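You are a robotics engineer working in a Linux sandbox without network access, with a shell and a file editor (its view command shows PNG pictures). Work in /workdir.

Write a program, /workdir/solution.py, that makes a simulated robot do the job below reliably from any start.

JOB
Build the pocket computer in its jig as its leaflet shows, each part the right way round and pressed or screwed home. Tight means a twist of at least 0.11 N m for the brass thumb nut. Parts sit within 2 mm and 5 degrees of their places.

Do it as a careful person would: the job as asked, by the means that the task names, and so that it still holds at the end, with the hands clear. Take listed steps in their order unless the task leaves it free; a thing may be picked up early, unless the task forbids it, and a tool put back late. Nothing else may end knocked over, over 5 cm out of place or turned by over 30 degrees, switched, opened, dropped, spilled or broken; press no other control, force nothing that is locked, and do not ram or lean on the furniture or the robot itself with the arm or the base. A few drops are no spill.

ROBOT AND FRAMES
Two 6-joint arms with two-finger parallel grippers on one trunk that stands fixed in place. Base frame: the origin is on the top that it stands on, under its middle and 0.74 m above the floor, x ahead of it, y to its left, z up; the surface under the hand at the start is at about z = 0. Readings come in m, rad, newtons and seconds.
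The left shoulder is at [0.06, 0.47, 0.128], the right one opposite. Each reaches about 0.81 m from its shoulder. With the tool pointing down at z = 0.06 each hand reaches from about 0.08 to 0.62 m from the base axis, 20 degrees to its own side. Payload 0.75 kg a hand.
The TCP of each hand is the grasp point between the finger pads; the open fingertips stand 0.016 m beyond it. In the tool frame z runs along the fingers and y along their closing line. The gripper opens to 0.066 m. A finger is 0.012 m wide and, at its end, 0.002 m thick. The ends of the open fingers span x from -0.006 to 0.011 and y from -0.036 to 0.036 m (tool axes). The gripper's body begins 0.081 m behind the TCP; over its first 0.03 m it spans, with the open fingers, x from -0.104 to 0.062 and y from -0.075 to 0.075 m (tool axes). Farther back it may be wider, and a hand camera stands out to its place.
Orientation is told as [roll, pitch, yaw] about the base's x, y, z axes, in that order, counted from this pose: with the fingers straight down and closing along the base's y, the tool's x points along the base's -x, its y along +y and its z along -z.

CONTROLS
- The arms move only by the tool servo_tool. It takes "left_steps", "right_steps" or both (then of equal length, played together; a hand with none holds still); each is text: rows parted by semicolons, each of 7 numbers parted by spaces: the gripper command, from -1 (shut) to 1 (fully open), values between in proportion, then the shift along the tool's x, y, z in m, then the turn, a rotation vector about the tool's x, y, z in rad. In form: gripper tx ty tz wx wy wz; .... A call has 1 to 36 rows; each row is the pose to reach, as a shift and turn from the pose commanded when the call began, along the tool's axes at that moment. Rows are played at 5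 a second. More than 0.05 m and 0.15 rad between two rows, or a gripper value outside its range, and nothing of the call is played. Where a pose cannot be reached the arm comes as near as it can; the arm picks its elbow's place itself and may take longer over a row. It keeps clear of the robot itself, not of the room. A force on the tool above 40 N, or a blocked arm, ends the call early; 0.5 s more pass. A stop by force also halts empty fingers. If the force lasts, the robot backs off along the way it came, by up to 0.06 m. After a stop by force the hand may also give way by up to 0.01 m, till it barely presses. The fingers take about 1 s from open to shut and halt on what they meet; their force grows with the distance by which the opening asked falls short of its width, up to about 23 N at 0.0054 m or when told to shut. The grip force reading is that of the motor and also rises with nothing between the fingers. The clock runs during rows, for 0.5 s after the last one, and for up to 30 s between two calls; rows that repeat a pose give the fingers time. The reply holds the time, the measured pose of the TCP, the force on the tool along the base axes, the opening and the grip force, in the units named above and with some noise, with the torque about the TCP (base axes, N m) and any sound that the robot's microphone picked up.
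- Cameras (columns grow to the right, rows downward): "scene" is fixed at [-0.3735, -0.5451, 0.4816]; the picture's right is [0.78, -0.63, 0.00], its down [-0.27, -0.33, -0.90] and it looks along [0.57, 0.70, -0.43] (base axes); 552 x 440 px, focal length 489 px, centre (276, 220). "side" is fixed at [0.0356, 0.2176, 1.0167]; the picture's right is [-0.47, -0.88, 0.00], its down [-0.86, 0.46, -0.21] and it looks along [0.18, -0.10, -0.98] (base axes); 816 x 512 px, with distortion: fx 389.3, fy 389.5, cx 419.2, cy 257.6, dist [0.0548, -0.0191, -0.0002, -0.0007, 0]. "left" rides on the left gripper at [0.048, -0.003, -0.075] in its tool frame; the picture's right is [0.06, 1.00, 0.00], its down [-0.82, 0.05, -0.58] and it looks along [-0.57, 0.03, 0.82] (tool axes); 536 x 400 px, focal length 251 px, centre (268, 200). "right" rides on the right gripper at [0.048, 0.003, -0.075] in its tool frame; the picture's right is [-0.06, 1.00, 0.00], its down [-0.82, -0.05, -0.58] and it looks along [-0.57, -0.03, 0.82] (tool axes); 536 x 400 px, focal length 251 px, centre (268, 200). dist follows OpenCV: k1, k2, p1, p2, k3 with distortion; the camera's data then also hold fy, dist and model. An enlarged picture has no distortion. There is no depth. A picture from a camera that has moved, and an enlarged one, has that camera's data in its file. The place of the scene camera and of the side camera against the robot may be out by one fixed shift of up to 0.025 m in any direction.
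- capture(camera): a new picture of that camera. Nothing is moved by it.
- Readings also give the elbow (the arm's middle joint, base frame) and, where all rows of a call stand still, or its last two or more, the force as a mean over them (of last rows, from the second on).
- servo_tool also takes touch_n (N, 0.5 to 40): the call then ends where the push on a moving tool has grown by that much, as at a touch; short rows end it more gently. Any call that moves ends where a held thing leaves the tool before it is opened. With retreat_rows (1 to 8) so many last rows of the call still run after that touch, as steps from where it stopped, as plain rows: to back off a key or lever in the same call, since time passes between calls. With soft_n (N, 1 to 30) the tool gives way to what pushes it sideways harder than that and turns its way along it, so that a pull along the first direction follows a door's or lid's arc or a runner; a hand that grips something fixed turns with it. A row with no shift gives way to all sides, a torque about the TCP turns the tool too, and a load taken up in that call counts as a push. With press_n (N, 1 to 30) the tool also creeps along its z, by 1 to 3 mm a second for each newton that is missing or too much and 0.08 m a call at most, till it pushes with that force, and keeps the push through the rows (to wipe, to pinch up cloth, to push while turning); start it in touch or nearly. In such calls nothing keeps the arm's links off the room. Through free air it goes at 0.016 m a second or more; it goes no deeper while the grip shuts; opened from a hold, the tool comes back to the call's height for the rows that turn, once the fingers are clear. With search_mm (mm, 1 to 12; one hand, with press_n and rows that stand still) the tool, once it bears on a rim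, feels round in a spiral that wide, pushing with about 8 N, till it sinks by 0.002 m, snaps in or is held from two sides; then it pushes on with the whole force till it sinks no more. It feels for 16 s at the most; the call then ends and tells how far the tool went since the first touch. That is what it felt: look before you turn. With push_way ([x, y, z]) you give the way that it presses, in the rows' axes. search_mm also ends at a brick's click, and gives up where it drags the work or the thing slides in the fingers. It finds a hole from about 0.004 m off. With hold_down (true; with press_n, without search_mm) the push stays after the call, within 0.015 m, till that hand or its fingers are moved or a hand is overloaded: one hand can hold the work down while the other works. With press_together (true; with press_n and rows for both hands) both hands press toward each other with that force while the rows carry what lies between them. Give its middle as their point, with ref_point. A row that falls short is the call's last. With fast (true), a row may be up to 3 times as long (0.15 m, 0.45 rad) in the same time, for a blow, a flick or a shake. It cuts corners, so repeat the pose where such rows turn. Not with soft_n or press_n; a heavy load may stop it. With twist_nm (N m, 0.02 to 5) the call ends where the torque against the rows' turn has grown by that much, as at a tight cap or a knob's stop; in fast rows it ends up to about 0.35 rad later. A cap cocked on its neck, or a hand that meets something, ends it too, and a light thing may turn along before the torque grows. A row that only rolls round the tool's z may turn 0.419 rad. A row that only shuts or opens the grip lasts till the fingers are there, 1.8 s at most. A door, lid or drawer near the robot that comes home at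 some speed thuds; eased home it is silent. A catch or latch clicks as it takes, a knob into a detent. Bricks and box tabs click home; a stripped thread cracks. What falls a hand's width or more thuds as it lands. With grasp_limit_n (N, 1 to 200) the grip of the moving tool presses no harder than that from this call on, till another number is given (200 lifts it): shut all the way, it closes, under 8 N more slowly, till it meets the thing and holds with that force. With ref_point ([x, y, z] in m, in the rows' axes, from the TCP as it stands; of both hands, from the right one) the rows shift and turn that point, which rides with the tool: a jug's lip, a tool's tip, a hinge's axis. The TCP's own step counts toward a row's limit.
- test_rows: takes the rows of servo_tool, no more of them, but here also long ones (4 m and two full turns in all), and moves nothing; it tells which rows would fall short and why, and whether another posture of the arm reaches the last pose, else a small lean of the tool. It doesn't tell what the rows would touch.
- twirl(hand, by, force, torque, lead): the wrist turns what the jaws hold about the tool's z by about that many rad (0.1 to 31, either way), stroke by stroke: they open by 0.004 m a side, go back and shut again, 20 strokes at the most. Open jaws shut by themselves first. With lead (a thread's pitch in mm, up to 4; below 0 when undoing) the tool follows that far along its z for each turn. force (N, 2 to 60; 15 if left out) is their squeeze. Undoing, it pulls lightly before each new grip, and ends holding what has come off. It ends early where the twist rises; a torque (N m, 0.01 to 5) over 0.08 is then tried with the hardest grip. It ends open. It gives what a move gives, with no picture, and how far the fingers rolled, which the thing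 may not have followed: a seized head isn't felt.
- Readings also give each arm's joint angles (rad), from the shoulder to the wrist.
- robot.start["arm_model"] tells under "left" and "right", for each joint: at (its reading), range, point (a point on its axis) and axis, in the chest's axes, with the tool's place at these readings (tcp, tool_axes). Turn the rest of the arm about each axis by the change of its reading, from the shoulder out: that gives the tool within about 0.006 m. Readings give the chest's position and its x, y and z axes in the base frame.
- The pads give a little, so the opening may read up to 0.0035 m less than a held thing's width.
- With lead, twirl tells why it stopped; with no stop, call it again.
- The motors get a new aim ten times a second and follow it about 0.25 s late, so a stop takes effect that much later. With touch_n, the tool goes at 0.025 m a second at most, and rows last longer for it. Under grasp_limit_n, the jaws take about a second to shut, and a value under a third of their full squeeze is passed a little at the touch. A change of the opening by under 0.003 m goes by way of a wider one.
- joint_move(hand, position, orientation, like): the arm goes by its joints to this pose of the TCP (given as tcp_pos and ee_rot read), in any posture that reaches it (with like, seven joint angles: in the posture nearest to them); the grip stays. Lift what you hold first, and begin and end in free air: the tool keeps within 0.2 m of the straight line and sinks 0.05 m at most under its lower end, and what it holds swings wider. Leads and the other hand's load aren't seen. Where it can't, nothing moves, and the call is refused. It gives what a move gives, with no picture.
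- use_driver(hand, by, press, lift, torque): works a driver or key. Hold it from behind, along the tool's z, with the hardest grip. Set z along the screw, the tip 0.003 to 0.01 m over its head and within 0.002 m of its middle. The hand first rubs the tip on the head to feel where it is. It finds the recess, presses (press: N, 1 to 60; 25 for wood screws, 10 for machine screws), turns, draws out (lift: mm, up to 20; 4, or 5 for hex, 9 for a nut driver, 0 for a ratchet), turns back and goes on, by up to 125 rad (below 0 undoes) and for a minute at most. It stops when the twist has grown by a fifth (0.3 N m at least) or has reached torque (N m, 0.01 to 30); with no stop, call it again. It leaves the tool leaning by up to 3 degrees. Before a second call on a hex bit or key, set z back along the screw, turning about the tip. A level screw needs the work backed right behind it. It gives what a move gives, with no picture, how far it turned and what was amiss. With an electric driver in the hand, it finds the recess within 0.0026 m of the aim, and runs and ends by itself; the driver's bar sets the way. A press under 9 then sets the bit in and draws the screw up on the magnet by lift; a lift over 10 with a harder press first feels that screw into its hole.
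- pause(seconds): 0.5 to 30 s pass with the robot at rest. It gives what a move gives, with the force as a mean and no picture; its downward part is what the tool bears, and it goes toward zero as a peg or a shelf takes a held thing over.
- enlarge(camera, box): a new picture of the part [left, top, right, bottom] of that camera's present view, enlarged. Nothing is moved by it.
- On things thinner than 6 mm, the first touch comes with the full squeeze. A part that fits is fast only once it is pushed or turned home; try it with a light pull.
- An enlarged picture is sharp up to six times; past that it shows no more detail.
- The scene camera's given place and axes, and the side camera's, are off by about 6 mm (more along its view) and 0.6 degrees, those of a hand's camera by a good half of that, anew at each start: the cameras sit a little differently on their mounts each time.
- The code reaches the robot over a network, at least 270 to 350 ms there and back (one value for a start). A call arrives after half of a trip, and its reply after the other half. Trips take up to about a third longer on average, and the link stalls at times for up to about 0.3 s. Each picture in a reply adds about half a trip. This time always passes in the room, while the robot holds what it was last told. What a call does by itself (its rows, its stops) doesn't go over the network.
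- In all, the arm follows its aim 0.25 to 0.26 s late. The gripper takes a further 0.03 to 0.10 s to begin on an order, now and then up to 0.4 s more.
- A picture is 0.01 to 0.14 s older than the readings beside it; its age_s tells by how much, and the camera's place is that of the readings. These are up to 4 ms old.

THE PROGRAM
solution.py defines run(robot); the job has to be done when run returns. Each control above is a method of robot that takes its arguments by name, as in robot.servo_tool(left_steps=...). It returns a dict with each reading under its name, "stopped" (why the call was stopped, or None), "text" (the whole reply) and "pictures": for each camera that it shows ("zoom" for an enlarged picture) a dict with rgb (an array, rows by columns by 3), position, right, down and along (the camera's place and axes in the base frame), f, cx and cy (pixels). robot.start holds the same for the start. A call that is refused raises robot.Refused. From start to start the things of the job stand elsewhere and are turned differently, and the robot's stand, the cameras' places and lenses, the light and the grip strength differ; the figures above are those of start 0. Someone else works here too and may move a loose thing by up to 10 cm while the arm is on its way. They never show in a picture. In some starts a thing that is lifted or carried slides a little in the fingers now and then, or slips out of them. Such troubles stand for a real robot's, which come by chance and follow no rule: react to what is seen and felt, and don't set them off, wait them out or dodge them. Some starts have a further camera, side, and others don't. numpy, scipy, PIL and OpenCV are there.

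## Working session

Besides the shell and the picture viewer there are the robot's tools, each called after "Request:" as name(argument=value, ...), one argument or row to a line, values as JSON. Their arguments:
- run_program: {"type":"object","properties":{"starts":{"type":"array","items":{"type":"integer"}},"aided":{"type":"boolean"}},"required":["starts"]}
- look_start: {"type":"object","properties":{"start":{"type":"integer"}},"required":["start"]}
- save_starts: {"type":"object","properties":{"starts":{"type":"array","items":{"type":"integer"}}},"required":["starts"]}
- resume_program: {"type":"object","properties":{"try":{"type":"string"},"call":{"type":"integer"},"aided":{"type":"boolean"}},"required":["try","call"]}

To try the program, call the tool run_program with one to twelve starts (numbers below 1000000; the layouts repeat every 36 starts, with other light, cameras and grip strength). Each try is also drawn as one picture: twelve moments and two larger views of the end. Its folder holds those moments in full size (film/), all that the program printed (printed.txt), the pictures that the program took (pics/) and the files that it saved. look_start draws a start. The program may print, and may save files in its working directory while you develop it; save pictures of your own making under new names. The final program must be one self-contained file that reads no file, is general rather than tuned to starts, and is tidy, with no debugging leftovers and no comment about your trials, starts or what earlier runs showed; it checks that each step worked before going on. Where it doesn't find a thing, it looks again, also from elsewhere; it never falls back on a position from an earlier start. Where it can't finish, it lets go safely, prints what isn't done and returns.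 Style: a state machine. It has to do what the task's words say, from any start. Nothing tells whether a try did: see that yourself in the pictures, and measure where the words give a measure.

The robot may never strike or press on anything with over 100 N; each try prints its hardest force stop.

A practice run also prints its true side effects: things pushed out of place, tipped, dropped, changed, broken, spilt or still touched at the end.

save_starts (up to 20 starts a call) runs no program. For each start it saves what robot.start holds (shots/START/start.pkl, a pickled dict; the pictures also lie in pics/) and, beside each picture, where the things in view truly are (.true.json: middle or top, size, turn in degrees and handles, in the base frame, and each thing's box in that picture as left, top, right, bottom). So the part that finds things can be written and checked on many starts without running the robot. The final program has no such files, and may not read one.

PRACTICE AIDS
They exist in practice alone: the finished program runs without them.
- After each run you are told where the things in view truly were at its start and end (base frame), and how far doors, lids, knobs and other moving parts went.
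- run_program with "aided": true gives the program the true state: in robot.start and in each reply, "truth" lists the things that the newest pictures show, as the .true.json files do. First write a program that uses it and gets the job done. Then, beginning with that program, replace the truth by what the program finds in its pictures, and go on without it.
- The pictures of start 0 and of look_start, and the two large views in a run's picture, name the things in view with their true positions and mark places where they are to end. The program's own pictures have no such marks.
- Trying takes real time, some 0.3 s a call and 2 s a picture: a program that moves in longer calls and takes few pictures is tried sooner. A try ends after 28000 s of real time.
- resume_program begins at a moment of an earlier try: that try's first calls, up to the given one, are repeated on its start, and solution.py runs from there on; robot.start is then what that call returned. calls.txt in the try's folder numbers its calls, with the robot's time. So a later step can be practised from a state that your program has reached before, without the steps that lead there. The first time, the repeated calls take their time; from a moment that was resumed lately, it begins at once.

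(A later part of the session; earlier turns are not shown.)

```bash
cd /workdir; cat dev/handling.py
```

```text
from planner import *

# ---------------------------------------------------------------------------- taking and placing

AIMS = np.array([(0, 0), (0, 0), (0, 1), (0, -1), (1, 0), (-1, 0),
                 (0, 0), (1, 1.5), (-1, -1.5), (-1, 1.5), (1, -1.5)]) * MM      # round a seat, one for each attempt
PRESS_FORCES = (7, 10, 14, 18)
STROKE = 2.7            # the wrist runs a nut down from minus this angle to plus this angle
HARD_STROKE = 1.0       # hard fingers that slip much further roll off the nut and drag the work
LIGHT_STROKES, HARD_STROKES, TEST_STROKES = 8, 5, 3
DEEP_IN_PADS = 0.003    # where along the tool's x a nut is gripped hard, so that it cannot roll out
LIGHT_GRIP, HARDEST_GRIP = 5, 200       # N
SEATED_TWIST, TIGHT_TWIST = 0.08, 0.11  # N m; the first tells that a nut is down, before the fingers begin to slip


class Handler(Planner):
    """Handles one part at a time, as its planned move says."""

    def __init__(self, robot):
        super().__init__(robot)
        self.part, self.move, self.arm = None, None, self.arms[0]
        self.in_hand, self.as_gripped = None, None      # the held part's pose in the tool's frame, now and at first
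        self.jig_surveyed, self.jig_rehearsed = None, None
        self.level, self.askew = None, False            # the height at which it lies; whether it tipped in the grip
        self.doubts = []

    # -- short moves

    def go(self, tool, pace=1.0):
        """Moves the tool along a short, straight way."""
        arm = self.arm
        arm.commanded()
        way = pose_step(inv(arm.tool()) @ tool)
        if norm(way[:3]) < 0.008 and norm(way[3:]) < 5 * DEG:
            waypoints = [arm.trim(tool)]
        else:
            count = 1 + int(norm(way[:3]) / 0.025)
            waypoints = [arm.reach(arm.tool() @ step_pose(way * (k + 1) / count)) for k in range(count)]
        if any(posture is None for posture in waypoints):
            raise Blocked(f"a place is out of the {arm.hand} arm's reach")
        arm.glide(waypoints, pace)

    def rise(self, height):
        """Lifts the fingertips to a height."""
        missing = height - self.arm.tip()[2]
        if missing > 0.003:
            self.go(raised(self.arm.tool(), missing))

    def withdraw(self):
        """Takes the loosened fingers up and out of the work, and opens them."""
        self.rise(self.arm.tip()[2] + 0.012)
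        self.arm.ask_opening(OPEN)
        self.rise(max(CARRY_HEIGHT + 0.01, self.arm.tip()[2] + 0.005))

    def bear_down(self, tool, force):
        """Pushes down, keeping to the plumb line through a pose. Gives how far the fingertips sank."""
        arm = self.arm
        before = arm.tip()[2]
        arm.push(arm.trim(raised(tool, before - apply(tool, FINGERTIP)[2])), force)
        note("push", force, offset(tool, arm.tool()), arm)
        return before - arm.tip()[2]

    def lower(self, tool):
        """Lets the hand down towards a pose in short steps, until something stops it or a catch snaps."""
        stalls = 0
        for _ in range(16):
            stalls = stalls + 1 if self.bear_down(tool, 4 + 3 * stalls) < 0.7 * MM else 0
            if stalls == 2 or self.arm.clicked or self.arm.tip()[2] < apply(tool, FINGERTIP)[2] - 0.006:
                break

    # -- taking

    def follow(self, shift_mm, turn_deg):
        """Looks at the loose part, which must be near where it was last seen."""
        part, view = self.part, self.arm.look()
        doubt = part.doubt + camera_doubt(inv(view.place) @ part.place, shift_mm, turn_deg)
        if self.level is not None:
            scale = np.array([1, 1, min(1.0, 0.4 * MM / math.sqrt(doubt[2, 2])), 1, 1, 1])
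            part.place, doubt = raised(part.place, self.level - part.place[2, 3]), doubt * np.outer(scale, scale)
        found = self.examine(view, part, part.place, doubt)
        note("follow", part.name, found, offset(part.place, view.place @ found.place), view, part)
        if found.score < 0.52 or found.facing < -0.3:
            raise Setback(f"the {part.name} is not where it was")
        self.adopt(view, part, found)

    def approach(self):
        """Brings the open fingers round the part, looking at it again on the way."""
        arm, part, hold = self.arm, self.part, self.move.hold
        part.place, part.doubt, arm.clicked = self.move.source, part.play, False
        self.level, self.askew = self.resting_level(part), False
        grounded = hold.grounded and self.level == 0
        arm.ask_opening(OPEN)
        self.travel(arm, arm.reach(raised(part.place @ hold.tool, CARRY_HEIGHT + 0.005 - part.place[2, 3] / 2)))
        self.follow(1, 0.2)
        arm.ask_opening(hold.opening)
        self.go(raised(part.place @ hold.tool, part.shape.high[2] + 0.006))
        self.follow(0.5, 0.2)
        for attempt in range(4):
            self.go(raised(part.place @ hold.tool, 0.003 * grounded), 1.0 if attempt else 0.5)
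            if grounded:
                self.feel_bench()
            self.follow((0.3, 0.3, 0.1), 0.1)
            miss = offset(part.place @ hold.tool, arm.tool())
            note("take miss", miss)
            if (abs(miss) < (1.3 + 20 * part.pattern.radius, 2, 1.2, 2, 2, 2.5)).all():
                break

    def feel_bench(self):
        """Sets the fingertips on the bench, which tells the part's height better than a picture does."""
        arm, part = self.arm, self.part
        tool = part.place @ self.move.hold.tool
        self.lower(tool)
        arm.relax()
        error = arm.tip()[2] - apply(tool, FINGERTIP)[2]
        note("felt", error / MM, arm.tip()[2] / MM)
        if abs(error) > 0.0045:
            raise Setback(f"the fingers did not come down beside the {part.name}")
        self.level, part.doubt = part.place[2, 3] + error, spread((1.5, 1.5, 0.1), (0.3, 0.3, 1))

    def grip(self):
        arm, part = self.arm, self.part
        before = inv(arm.tool()) @ part.place
        arm.squeeze(HARDEST_GRIP)
        note("closed", arm.opening / MM)
        if not self.holding():
            raise Setback(f"the fingers did not close on the {part.name}")
        view, tilt = self.look_at_load(before), self.wobble()
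        found = self.examine(view, part, arm.tool() @ before, spread((1.2, 1.2, 0.4), (tilt, tilt, 2)))
        note("gripped", part.name, found, offset(arm.tool() @ before, view.place @ found.place), view, part)
        self.in_hand = self.as_gripped = arm.mount() @ found.place if found.score > 0.5 else before
        part.place = None

    def holding(self):
        return -0.004 < self.arm.opening - self.move.hold.width < 0.0015

    def wobble(self):
        """By how many degrees the part may tilt in the fingers; on a small one that cannot be seen."""
        return 0.5 if self.part.small else 2.0

    def look_at_load(self, in_hand):
        """A picture of the held part. A small one gets a close-up, in which its size tells its distance."""
        view = self.arm.look()
        if self.part.small:
            self.arm.enlarge(view, apply(in_hand, self.part.shape.corners))
        return view

    def held_place(self):
        return self.arm.tool() @ self.in_hand

    def watch_load(self):
        """Looks how the part sits in the fingers, where it may have slid. Gives the picture."""
        arm, part = self.arm, self.part
        if not self.holding():
            raise Setback(f"the {part.name} slipped out of the fingers")
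        view, tilt = self.look_at_load(self.in_hand), self.wobble()
        prior, pivot = arm.tool() @ self.as_gripped, pose(None, -FINGERTIP) @ self.as_gripped
        found, moved = (self.examine(view, part, prior, camera_doubt(pivot, *doubt))
                        for doubt in (((1.0, 0.3, 1.0), (tilt, tilt, 0.5)), (2.5, 2.5 * tilt)))
        note("held", part.name, moved, found, offset(prior, view.place @ found.place), view, part)
        if moved.support > found.support + 0.15 and moved.score > 0.5:
            note("MOVED", offset(prior, view.place @ moved.place))
            self.in_hand = self.as_gripped = arm.mount() @ moved.place
        elif found.score > 0.45:
            self.in_hand = arm.mount() @ found.place
        tipped = (self.move.hold.tool @ self.in_hand)[2, 2] < math.cos(7 * DEG)
        self.askew |= tipped or max(found.score, moved.score) < 0.45
        return view

    def slide(self, shift):
        self.go(flat_pose(*shift, 0.001) @ self.arm.tool(), 0.3)

    def draw_out(self):
        """Slides the held part out from under the foot plate of an arm, if it lies so near."""
        outline = apply(self.held_place(), self.part.shape.corners)[:, :2].astype(np.float32)
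        for arm in self.arms:
            foot = arm.chain.points[0, :2]
            missing = 0.125 + cv2.pointPolygonTest(cv2.convexHull(outline), foot.tolist(), True)
            if missing > 0.003:
                away = outline.mean(0) - foot
                self.slide(away * missing / norm(away))

    def carry(self, place):
        """Lifts the part and takes it over a place."""
        arm = self.arm
        if self.held_place()[2, 3] < 0.01:
            self.draw_out()
        self.rise(arm.tip()[2] + CARRY_HEIGHT - self.held_place()[2, 3])
        self.watch_load()
        height = CARRY_HEIGHT + 0.4 * self.part.pattern.radius * self.askew
        self.rise(arm.tip()[2] + height - self.held_place()[2, 3])
        goal = arm.reach(raised(place, height - place[2, 3]) @ inv(self.in_hand))
        self.travel(arm, goal, apply(self.in_hand, self.part.shape.corners))

    def let_go(self):
        self.arm.relax()
        self.part.place, self.in_hand = self.held_place(), None
        self.arm.set_opening(self.move.hold.opening - 0.003)
        self.withdraw()

    def drag_to(self, spot):
        self.slide(spot[:2, 3] - self.move.source[:2, 3])
        self.let_go()

    def set_down(self, spot):
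        self.carry(spot)
        self.watch_load()
        self.go(raised(spot, 0.006) @ inv(self.in_hand), 0.5)
        self.lower(spot @ inv(self.in_hand))
        self.let_go()

    # -- building in

    def rehearse(self):
        """Looks at the seat with an empty hand, from the posture in which the part will hide much of it."""
        arm, part = self.arm, self.part
        seat = self.seat_of(part)
        arm.ask_opening(OPEN)
        self.travel(arm, arm.reach(raised(seat @ self.move.hold.tool, CARRY_HEIGHT + 0.005 - seat[2, 3] / 2)))
        view = arm.look()
        loose = [(part.shape, part.place)]
        self.jig_rehearsed = self.sight_assembly(view, self.jig_surveyed, 1.2, 0.4, loose)
        if self.jig_rehearsed is None:
            raise Setback("the work does not look as it should")
        self.jig.place = self.jig_rehearsed
        self.sight_base(view, self.jig.place, part.base)

    def watch_work(self):
        """Looks at the held part and the work together. Gives the part's pose as seen from its seat."""
        view = self.watch_load()
        if self.askew and not (self.part.fastening == THREAD and self.entered(self.held_place())):
            raise Setback(f"the {self.part.name} has tipped in the fingers")
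        seen = self.sight_assembly(view, self.jig_rehearsed, 0.4, 0.15, [(self.part.shape, self.held_place())])
        self.jig.place = self.jig_rehearsed if seen is None else seen
        note("misfit", offset(self.seat_of(self.part), self.held_place()))
        return inv(self.seat_of(self.part)) @ self.held_place()

    def over_seat(self, aim, height=0.0):
        return self.seat_of(self.part) @ flat_pose(*aim, height) @ inv(self.in_hand)

    def entered(self, place):
        """Whether the part, at a place, has found its way into its seat."""
        part = self.part
        misfit = inv(self.seat_of(part)) @ place
        twist = abs((yaw_of(misfit) + part.period / 2) % part.period - part.period / 2)
        level = part.fastening == THREAD or (misfit[0, 0] if part.spin == 3 else misfit[2, 2]) > math.cos(5 * DEG)
        square = twist < 3 * DEG or part.spin == 5
        return norm(misfit[:2, 3]) < 0.003 and misfit[2, 3] < part.entry and square and level

    def bring(self):
        """Carries the part to just over its seat."""
        part = self.part
        self.carry(self.seat_of(part) @ flat_pose(0, part.aside))
        self.watch_work()
        self.go(self.over_seat((0, part.aside), part.rim + 0.004))
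        self.watch_work()

    def align(self, aim):
        """Brings the part over a point near its seat, as well as the soft joints let it."""
        part = self.part
        for attempt in range(7):
            misfit = inv(self.seat_of(part)) @ self.held_place()
            over = misfit[2, 3] - part.rim
            self.go(self.over_seat(aim, part.rim + (over if 0.002 < over < 0.0045 else 0.003)))
            astray = apply(self.watch_work(), part.shape.corners) - part.shape.corners
            if norm(astray[:, :2] - aim, axis=1).max() < (0.7 + 0.08 * attempt) * MM + 0.003 * part.pattern.radius:
                break

    def press(self, tool, most):
        """Bears down harder and harder, until a catch snaps."""
        for force in PRESS_FORCES:
            for _ in range(3):
                if self.arm.clicked or force > most:
                    return
                if self.bear_down(tool, force) < 0.7 * MM:
                    break

    def seat(self, aim):
        """Lowers the part and presses it if it has a catch. False if it is not down in its seat."""
        arm, part = self.arm, self.part
        self.lower(self.over_seat(aim))
        if arm.clicked:
            return True
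        misfit = self.watch_work()
        if part.fastening != SNAP:
            return self.entered(self.held_place())
        if misfit[2, 3] >= part.entry:
            return False
        self.press(self.over_seat(aim), part.force)
        if arm.clicked:
            return True
        misfit = self.watch_work()
        excused = max(self.overreach(), 0) if norm(misfit[:2, 3]) < MM else 0
        return misfit[2, 3] < part.snug + excused and self.entered(self.held_place())

    def overreach(self):
        """How far the part has slid up in the fingers, whose tips then meet the work that much too soon."""
        return (apply(self.move.hold.tool, FINGERTIP) - apply(inv(self.in_hand), FINGERTIP))[2]

    def insert(self):
        """Puts the held part into its seat; where it lands on the rim, it is lifted and aimed anew."""
        if not self.entered(self.held_place()):
            self.bring()
        elif self.seat(AIMS[0]):
            return
        drift = np.zeros(2)     # of the hand on its way down
        for aim in AIMS:
            self.align(aim - drift)
            if self.seat(aim - drift):
                return
            landed = (inv(self.seat_of(self.part)) @ self.held_place())[:2, 3]
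            drift = np.clip(drift + 0.6 * (landed - aim), -0.002, 0.002)
            note("PECK failed", aim / MM, drift / MM)
            self.rise(self.arm.tip()[2] + 0.004)
        raise Setback(f"the {self.part.name} does not go into its seat")

    def hover(self, over):
        """Brings the hand to a pose in the jig's frame, looking at the work on the way."""
        self.travel(self.arm, self.arm.reach(raised(self.jig.place @ over, 0.037)))
        for _ in range(6):
            self.resight(1.0, 0.3)
            miss = offset(self.jig.place @ over, self.arm.tool())
            note("hover miss", miss)
            if norm(miss[:2]) < 1.2 and abs(miss[2]) < 4:
                break
            self.go(self.jig.place @ over)

    def press_home(self, part):
        """Presses on a part in its seat with the fingertips. False if no catch was heard to shut."""
        options = [(self.reach_cost(arm, hold, self.seat_of(part)) + 0.5 * (arm is not self.arm), arm, hold)
                   for arm in self.arms for hold in part.presses]
        _, arm, hold = min(options, key=lambda option: option[0])
        self.arm = arm
        arm.ask_opening(hold.width)
        self.hover(raised(part.home() @ hold.tool, 0.008))
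        tool, arm.clicked = self.seat_of(part) @ hold.tool, False
        self.lower(tool)
        self.press(tool, part.force + 4)
        arm.relax()
        self.withdraw()
        return arm.clicked

    def resight(self, shift_mm, turn_deg):
        """Looks at the work, with the part that was let go in its seat. Gives the picture."""
        view = self.arm.look()
        load = [(self.part.shape, self.seat_of(self.part))]
        seen = self.sight_assembly(view, self.jig.place, shift_mm, turn_deg, load)
        self.jig.place = self.jig.place if seen is None else seen
        return view

    def inspect(self):
        """Looks at the part that was let go, and counts it as built in if it sits in its seat."""
        part, view = self.part, self.resight(1.0, 0.3)
        seat = self.seat_of(part)
        found = self.examine(view, part, seat, spread((1.5, 1.5, 1), (self.wobble(), self.wobble(), 2)))
        miss = offset(seat, view.place @ found.place)
        note("INSPECT", part.name, found, miss, self.open_catches(), view, part)
        down = miss[2] < (1.2 if part.fastening == THREAD else 2.2)
        if found.score > 0.5 and found.facing > -0.3 and down and norm(miss[:2]) < 1.8 and norm(miss[3:]) < 4:
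            part.built_in = part.home() @ flat_pose(*miss[:2] * MM, 0, miss[5] * DEG)
        elif part.fastening == SNAP and self.open_catches() <= 0:
            part.built_in = part.home()
        else:
            raise Setback(f"the {part.name} does not sit in its seat")
        part.place = None
        self.rebuild()

    def open_catches(self):
        """How many catches should have been heard to shut during this step, and were not."""
        return (self.part.fastening == SNAP) - sum(arm.catches for arm in self.arms)

    # -- thumb nuts

    def straddle_nut(self, tolerance, pivot=0.0):
        """Sets the fingers upright round the nut, with their tips clear of the frame."""
        arm, seat = self.arm, self.seat_of(self.part)
        arm.commanded()
        for attempt in range(10):
            tool = upright(*seat[:2, 3], seat[2, 3] + 0.0042 + FINGERTIP[2], yaw_of(arm.tool()) - math.pi)
            tool = tool @ flat_pose(-pivot, 0)
            miss = apply(arm.tool(), FINGERTIP * UP) - apply(tool, FINGERTIP * UP)
            note("straddle", miss / MM)
            if max(norm(miss[:2]), abs(miss[2]) / 1.5) < tolerance + 0.12 * MM * attempt:
                return
            if norm(miss[:2]) > 0.0035 + DEEP_IN_PADS / 2:
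                self.rise(seat[2, 3] + 0.015)
                tool = raised(tool, 0.011)
            self.go(tool)
        raise Setback("the fingers cannot be set round the nut")

    def loosen_fingers(self):
        if self.arm.command is not None:
            self.arm.relax()
        self.arm.set_opening(self.move.hold.opening)

    def regrip(self, force, pivot):
        """Lets go of the nut, turns the wrist back and grips it again."""
        self.loosen_fingers()
        self.straddle_nut(1.6 * MM)
        self.arm.roll(-STROKE)
        self.resight(0.7, 0.2)
        self.straddle_nut(0.8 * MM, pivot)
        self.arm.squeeze(force)
        if not self.holding():
            raise Setback("the fingers did not close on the nut")

    def run_down(self):
        """Turns the nut with a light grip, which slips harmlessly once the nut is down."""
        for _ in range(LIGHT_STROKES):
            self.regrip(LIGHT_GRIP, 0.0)
            try:
                self.arm.roll(STROKE)
            except Setback:
                note("stroke stopped", False, self.arm.clockwise * self.arm.posture[5], self.arm)
                self.arm.set_opening(self.move.hold.opening)
            note("stroke", False, self.arm)

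    def wrench(self, twist):
        """Turns the nut a little with the hardest grip. True if so much twist was felt and then overcome."""
        arm = self.arm
        self.regrip(HARDEST_GRIP, DEEP_IN_PADS)
        start = arm.posture[5]
        try:
            arm.swivel(HARD_STROKE, DEEP_IN_PADS, twist_nm=twist)
        except Setback as stop:
            note("stroke stopped", twist, abs(arm.posture[5] - start) / DEG, arm, stop)
            rest = HARD_STROKE - abs(arm.posture[5] - start)
            felt = "torque" in str(stop) and self.holding() and self.follow_through(np.clip(rest, 0.15, 0.55))
            arm.set_opening(self.move.hold.opening)
            return felt
        note("stroke", twist, arm)
        return False

    def follow_through(self, angle):
        """Turns on to the full twist that the fingers can give. False if they lose the nut."""
        try:
            self.arm.swivel(angle, DEEP_IN_PADS)
        except Setback:
            return False
        return self.holding()

    def tighten(self):
        """Gives the nut the full twist twice. False if it is not felt to resist."""
        felt = 0
        for _ in range(HARD_STROKES):
            felt += self.wrench(SEATED_TWIST)
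            if felt == 2:
                break
        return felt == 2

    def screw(self):
        """Runs the nut down, tightens it and tests that it withstands the twist that is asked for."""
        part = self.part
        part.place = self.seat_of(part)
        self.arm.ask_opening(self.move.hold.opening)
        self.hover(raised(part.home() @ self.move.hold.tool, 0.02))
        for _ in range(2):
            self.run_down()
            if self.tighten():
                break
        if not any(self.wrench(TIGHT_TWIST) for _ in range(TEST_STROKES)):
            self.doubts.append(f"a {part.name} slips in the fingers before a twist of {TIGHT_TWIST} N m is felt")
        self.loosen_fingers()
        self.withdraw()
```

```bash
cd /workdir; cat dev/planner.py dev/parts.py
```

```text
from seeing import *

# ---------------------------------------------------------------------------- choosing hand and hold

CARRY_HEIGHT = 0.06
RELAY_COST, DRAG_COST = 2.5, 5.0
CELL = 0.004            # of the map of the bench


class Move:
    """One hand's way of taking a part to its seat or, as a relay, to a spot on the bench."""

    def __init__(self, arm, hold, source, target, cost, relay=False):
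        self.arm, self.hold, self.source, self.target, self.cost, self.relay = arm, hold, source, target, cost, relay


def affordable(options):
    """The options whose first item, the cost, is finite; the cheapest first."""
    return sorted((option for option in options if option[0] < math.inf), key=lambda option: option[0])


def finger_points(opening):
    """Points on the outside of both fingers, in the tool's frame."""
    return np.array([(x, side * (opening / MM / 2 + y), 16 - h) for side in SIDES for h in (0, 4, 8, 14, 20, 28, 40)
                     for x in (-1.3 - 0.35 * h, 3.7, 8.7 + 0.19 * h) for y in (0, 1.7 + 0.465 * h)]) * MM


def map_outline(shape, place):
    return cv2.convexHull(np.rint((apply(place, shape.corners)[:, :2] - WORK_AREA[0]) / CELL).astype(np.int32))


def lying_cost(part, room, centres, yaw):
    """How cramped a part would lie at each of some points, by the map of the room on the bench."""
    footprint = np.array([(x, y, 0) for x in np.linspace(part.shape.low[0], part.shape.high[0], 9)
                          for y in np.linspace(part.shape.low[1], part.shape.high[1], 7)])
    points = centres[:, None] + apply(flat_pose(0, 0, 0, yaw), footprint)
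    gap = sample(room, (points[..., :2] - WORK_AREA[0]) / CELL)[..., 0].min(1)
    return np.where(gap > 0.007, (np.maximum(0.025 - gap, 0) / 0.012) ** 2, math.inf)


class Planner(Lookout):

    def reach_cost(self, arm, hold, place):
        """How awkward it is for an arm to hold a part at a place and to lift it from there."""
        tool = place @ hold.tool
        posture = arm.solve(tool)
        above = None if posture is None else arm.solve(raised(tool, CARRY_HEIGHT + 0.015 - place[2, 3]))
        if above is None or max(abs(posture[5]), abs(above[5])) > 2.9:
            return math.inf
        room = min(self.clearance(arm, each, hold.opening) for each in (posture, above))
        if room < -0.004:
            return math.inf
        return (max(0.02 - room, 0) / 0.008) ** 2 + (max(0.8 - above[ELBOW], 0) / 0.25) ** 2

    def crowd_cost(self, part, hold, place):
        """How near the open fingers come to the part's neighbours."""
        points = apply(place @ hold.tool, finger_points(hold.opening))
        gap = min(shape.distance(apply(inv(at), points), 0.005) for shape, at in self.bodies(part))
        return ((0.005 - gap) / 0.002) ** 2

    def take_cost(self, arm, part, hold, place):
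        cost = self.reach_cost(arm, hold, place)
        return cost + self.crowd_cost(part, hold, place) if cost < math.inf else cost

    def seat_of(self, part):
        return self.jig.place @ part.home()

    def takes(self, part, arm, hold, place):
        """The cheapest way of taking a part that lies at a place with a hold: its cost and the part's pose."""
        return min(((self.take_cost(arm, part, hold, place @ twist), place @ twist) for twist in part.turns()),
                   key=lambda option: option[0])

    def on_stud(self, part):
        misfit = inv(self.seat_of(part)) @ part.place
        return part.fastening == THREAD and norm(misfit[:2, 3]) < 0.007 and misfit[2, 3] > -0.01

    def plan(self, part, views):
        """The next move of a part: to its seat, or else to a free spot from which it can go there."""
        seat = self.seat_of(part)
        endings = affordable((hold.cost + self.reach_cost(arm, hold, seat), arm, hold)
                             for arm in self.arms for hold in part.holds if part.fastening != THREAD or not hold.tilt)
        if not endings:
            raise Setback(f"no hand can reach the seat of the {part.name}")
        if self.on_stud(part):
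            _, arm, hold = min(endings, key=lambda option: option[0] - option[1].solve(seat @ option[2].tool)[ELBOW])
            return Move(arm, hold, seat, seat, 0.0)
        best = Move(None, None, None, None, math.inf)
        for cost, arm, hold in endings:
            if cost < best.cost:
                take, source = self.takes(part, arm, hold, part.place)
                if cost + take < best.cost:
                    best = Move(arm, hold, source, seat, cost + take)
        if best.cost > RELAY_COST + endings[0][0]:
            best = self.plan_relay(part, endings, views, best)
        if best.cost > DRAG_COST + endings[0][0] and self.resting_level(part) == 0:
            best = self.plan_drag(part, views, best)
        if best.arm is None:
            raise Setback(f"no hand can take the {part.name}")
        return best

    def first_grips(self, part, holds):
        """The ways of taking a part only to move it on the bench: cost, arm, hold and the part's pose."""
        options = ((self.takes(part, arm, hold, part.place), arm, hold) for arm in self.arms for hold in holds)
        return affordable((cost + 0.3 * hold.cost + (hold in part.spares), arm, hold, source)
                          for (cost, source), arm, hold in options)

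    def plan_relay(self, part, endings, views, best):
        starts = self.first_grips(part, [hold for hold in part.holds + part.spares if hold.lifts])[:6]
        if not starts:
            return best
        floor = RELAY_COST + starts[0][0] + endings[0][0]
        for spot_cost, spot in self.free_spots(part, views, starts[0][1], endings[0][1]):
            if floor + spot_cost > best.cost - 0.2:
                break
            first = min(((cost + self.take_cost(arm, part, hold, spot), arm, hold, source)
                         for cost, arm, hold, source in starts), key=lambda option: option[0])
            if first[0] < math.inf:
                second = min(cost + self.take_cost(arm, part, hold, spot) for cost, arm, hold in endings[:6])
                total = RELAY_COST + spot_cost + first[0] + second
                if total < best.cost:
                    best = Move(*first[1:], spot, total, relay=True)
        return best

    def plan_drag(self, part, views, best):
        """For a part that can only be had by one end: a short way over the bench to where it can be lifted."""
        starts = self.first_grips(part, [hold for hold in part.spares if not hold.lifts])
        if not starts:
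            return best
        (cost, arm, hold, source), room = starts[0], self.bench_map(part, views)[1]
        for length, way in itertools.product((0.025, 0.045), np.arange(12) * 30 * DEG):
            shift = length * np.array([math.cos(way), math.sin(way), 0])
            spot = pose(None, shift) @ source
            halfway, there = lying_cost(part, room, source[:3, 3] + np.outer((0.5, 1), shift), yaw_of(source))
            total = DRAG_COST + cost + there + 20 * length + self.take_cost(arm, part, hold, spot)
            if total < best.cost and halfway < math.inf:
                total += min(each.cost + self.take_cost(arm, part, each, spot) for each in part.holds)
                if total < best.cost:
                    best = Move(arm, hold, source, spot, total, relay=True)
        return best

    def bench_map(self, part, views):
        """A grid of points on the bench, and how far each of them is from anything other than a part."""
        x, y = np.meshgrid(*[np.arange(low, high, CELL) for low, high in WORK_AREA.T])
        floor = np.dstack([x, y, np.zeros_like(x)])
        bare = np.zeros(x.shape, bool)
        for view in views:
            seen = apply(inv(view.place), floor)
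            pixels = view.project(seen)
            shade = shades(sample(view.rgb, pixels))
            bare |= (view.shows(pixels) & (norm(seen, axis=2) < 1.35 * view.place[2, 3]) & (shade[..., 0] > 4.95)
                     & (norm(shade[..., 1:], axis=2) < 0.08))
        bare = bare.astype(np.uint8)
        if part.place is not None:
            cv2.fillConvexPoly(bare, map_outline(part.shape, part.place), 1)
            cv2.polylines(bare, [map_outline(part.shape, part.place)], True, 1, 5)
        for shape, place in self.bodies(part):
            cv2.fillConvexPoly(bare, map_outline(shape, place), 0)
        bare[(x < 0.06) & (abs(y) < 0.15)] = 0
        return floor, cv2.distanceTransform(bare, cv2.DIST_L2, 5) * CELL

    def free_spots(self, part, views, giver, taker, count=150):
        """Poses on the bench where a part would lie clear of everything, those in easy reach first."""
        floor, room = self.bench_map(part, views)
        centres = floor[::3, ::3][room[::3, ::3] > 0.015]
        stretch = np.max([norm(centres[:, :2] - arm.chain.points[0, :2], axis=1) for arm in (giver, taker)], 0)
        awkward = ((np.maximum(stretch - 0.52, 0) / 0.06) ** 2
                   + (np.maximum(0.15 - norm(centres, axis=1), 0) / 0.04) ** 2
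                   + norm(centres - self.jig.place[:3, 3], axis=1))
        spots = affordable((cost, flat_pose(*centre, yaw)) for yaw in np.arange(12) * 30 * DEG
                           for cost, centre in zip(lying_cost(part, room, centres, yaw) + awkward, centres)
                           if cost < math.inf)
        return [spots[rank] for rank in np.arange(count) ** 2 // 20 + np.arange(count) if rank < len(spots)]
from bench import *

# ---------------------------------------------------------------------------- the parts and their seats

LOOSE, SNAP, THREAD = "loose", "snap", "thread"
ANY_WAY = 15 * DEG
TILTS = (0, 10, -10, 20, -20, 30, -30)


class Hold:
    """A way to hold a part: the tool's pose in the part's frame, and the width between the fingers."""

    def __init__(self, height, yaw, width, tilt, shift=0):
        rotation, lean = turn((0, tilt * DEG, 0)) @ TOOL_DOWN, math.sin(tilt * DEG)
        tip = np.array([-6.4 * lean, 0, height + 5 * abs(lean)]) * MM       # a leaning pad touches with its low corner
        self.tool = flat_pose(shift * MM, 0, 0, yaw * DEG) @ pose(rotation, tip - rotation @ FINGERTIP)
        self.width, self.tilt, self.cost = width * MM, tilt, (tilt / 12) ** 2
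        self.opening = min(self.width + 0.010, OPEN)
        self.grounded = height == 0
        self.lifts = abs(shift) < 20        # held further off its middle, a part swings out of the fingers


class Part(Thing):
    """A part of the computer. Lengths are in mm.

    It rests on `base`, at the place `seat` in the jig. It is still free at the height `rim` above its seat, has
    found its way in below the height `entry`, and comes down `aside` to pass what stands next to the seat. Below
    the height `snug` its catch may have a hold on it, so that lifting it would take the work along.
    Each grip, and the place to press on it, is the height of the fingertips, the yaw of the tool and the width
    between the fingers. Spare grips, which have a shift along the part as well, only serve to move it on the
    bench. A catch takes less than `force`. A landmark helps to place other parts once it is in."""

    def __init__(self, name, shape, base, seat, fastening=LOOSE, rim=0.0, entry=0.0, aside=0.0, snug=0.8, grips=(),
                 spares=(), press=None, force=0, period=2 * math.pi, repeat=0.0, landmark=True):
        super().__init__(name, shape, period)
        self.base, self.seat, self.fastening = base, flat_pose(*np.array(seat) * MM), fastening
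        self.rim, self.entry, self.aside, self.snug, self.repeat = np.array([rim, entry, aside, snug, repeat]) * MM
        self.force, self.landmark, self.small = force, landmark, self.pattern.radius < 0.022
        self.holds = [Hold(height, yaw + flip, width, tilt) for height, yaw, width in grips
                      for flip in (0, 180) for tilt in TILTS]
        self.spares = [Hold(height, yaw + flip, width, tilt, side * shift) for height, yaw, width, shift in spares
                       for side in (SIDES if shift else (0,)) for flip in (0, 180) for tilt in TILTS]
        self.presses = [Hold(press[0], press[1] + flip, press[2], 0) for flip in (0, 180) if press]
        self.spin = 5 if period == ANY_WAY else None        # the turn that cannot be seen, as an index into a step
        self.play = spread((5, 5, 3), (0.7, 0.7, 4))        # how far it may be from where it was seen from afar
        self.built_in, self.doubt, self.not_at = None, None, []

    def narrowed(self, doubt):
        """A covariance without the turn that cannot be seen on a round part."""
        doubt = doubt.copy()
        if self.spin is not None:
            doubt[self.spin], doubt[:, self.spin], doubt[self.spin, self.spin] = 0, 0, 1e-10
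        return doubt

    def turns(self):
        """The turns that leave the part as it is."""
        return [flat_pose(0, 0, 0, yaw) for yaw in np.arange(0, 6.28, self.period)]

    def home(self):
        """Its seat in the jig, as its base really lies."""
        return self.base.built_in @ inv(self.base.seat) @ self.seat

    def covers(self, other):
        """Whether this part, in its seat, hides all of another one."""
        corners = apply(inv(self.seat) @ other.seat, other.shape.corners)
        return (other.seat[2, 3] < self.seat[2, 3] and (corners[:, :2] > self.shape.low[:2]).all()
                and (corners[:, :2] < self.shape.high[:2]).all())

    def rests_on(self, other):
        return self is other or (self.base is not None and self.base.rests_on(other))


def kit():
    """The back shell, and after it the parts in the leaflet's order."""
    shell = Part("back shell", shell_shape(), None, (0, 0, 0))
    shell.built_in = shell.seat
    board = Part("main board", board_shape(), shell, (0, 30, 12.9), LOOSE, 7.5, 2,
                 grips=[(0, 0, 50)], spares=[(0, 0, 50, 28)])
    processor = Part("processor module", processor_shape(), board, (-28, 27, 14.9), SNAP, 3, 5,
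                     grips=[(1.5, 90, 44)], press=(4.8, 90, 35), force=10,
                     spares=[(1.5, 0, 30, 0), (1.5, 0, 30, 12), (0, 56, 52, 0), (0, -56, 52, 0)])
    sink = Part("copper heat sink", sink_shape(), board, (-28, 27, 21), SNAP, 3.5, 5,
                grips=[(1.5, 0, 28), (1.5, 90, 28)], press=(10, 0, 11), force=10, period=90 * DEG, landmark=False)
    speaker = Part("round speaker", speaker_shape(), board, (30, 27, 14.9), LOOSE, 4, 1.8,
                   grips=[(6, 90, 28)], period=ANY_WAY, landmark=False)
    cells = [Part("lithium cell", cell_shape(), shell, (x, -33, 11.4), SNAP, 15, 10.5, snug=9,
                  grips=[(3.5, 0, 18)], spares=[(3.5, 90, 49.5, 0), (3.5, 0, 18, 14)], press=(18, 90, 24), force=18,
                  landmark=False) for x in (-28, 28)]
    for cell in cells:
        cell.spin, cell.play = 3, spread((5, 5, 4), (0, 8, 5))
    frame = Part("middle frame", frame_shape(), shell, (0, 0, 8.9), LOOSE, 15, 1.8,
                 grips=[(17, 0, 16)], spares=[(17, 0, 16, 25)])
    nuts = [Part("brass thumb nut", nut_shape(), shell, (x, 0, 31.9), THREAD, 9.5, 6.8,
                 grips=[(0, 0, 15)], period=ANY_WAY, landmark=False) for x in STUDS]
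    screen = Part("screen unit", screen_shape(), frame, (0, 36, 27.9), SNAP, 4.5, 6, 3,
                  grips=[(7, 0, 56)], spares=[(4, 0, 56, 25)], press=(11, 0, 50), force=14)
    keyboard = Part("keyboard unit", keyboard_shape(), frame, (0, -36, 27.9), SNAP, 4.5, 6, -3,
                    grips=[(7.3, 0, 56)], spares=[(4, 0, 56, 25)], press=(11, 0, 50), force=14, repeat=11)
    return [shell, board, processor, sink, speaker, *cells, frame, *nuts, screen, keyboard]
```

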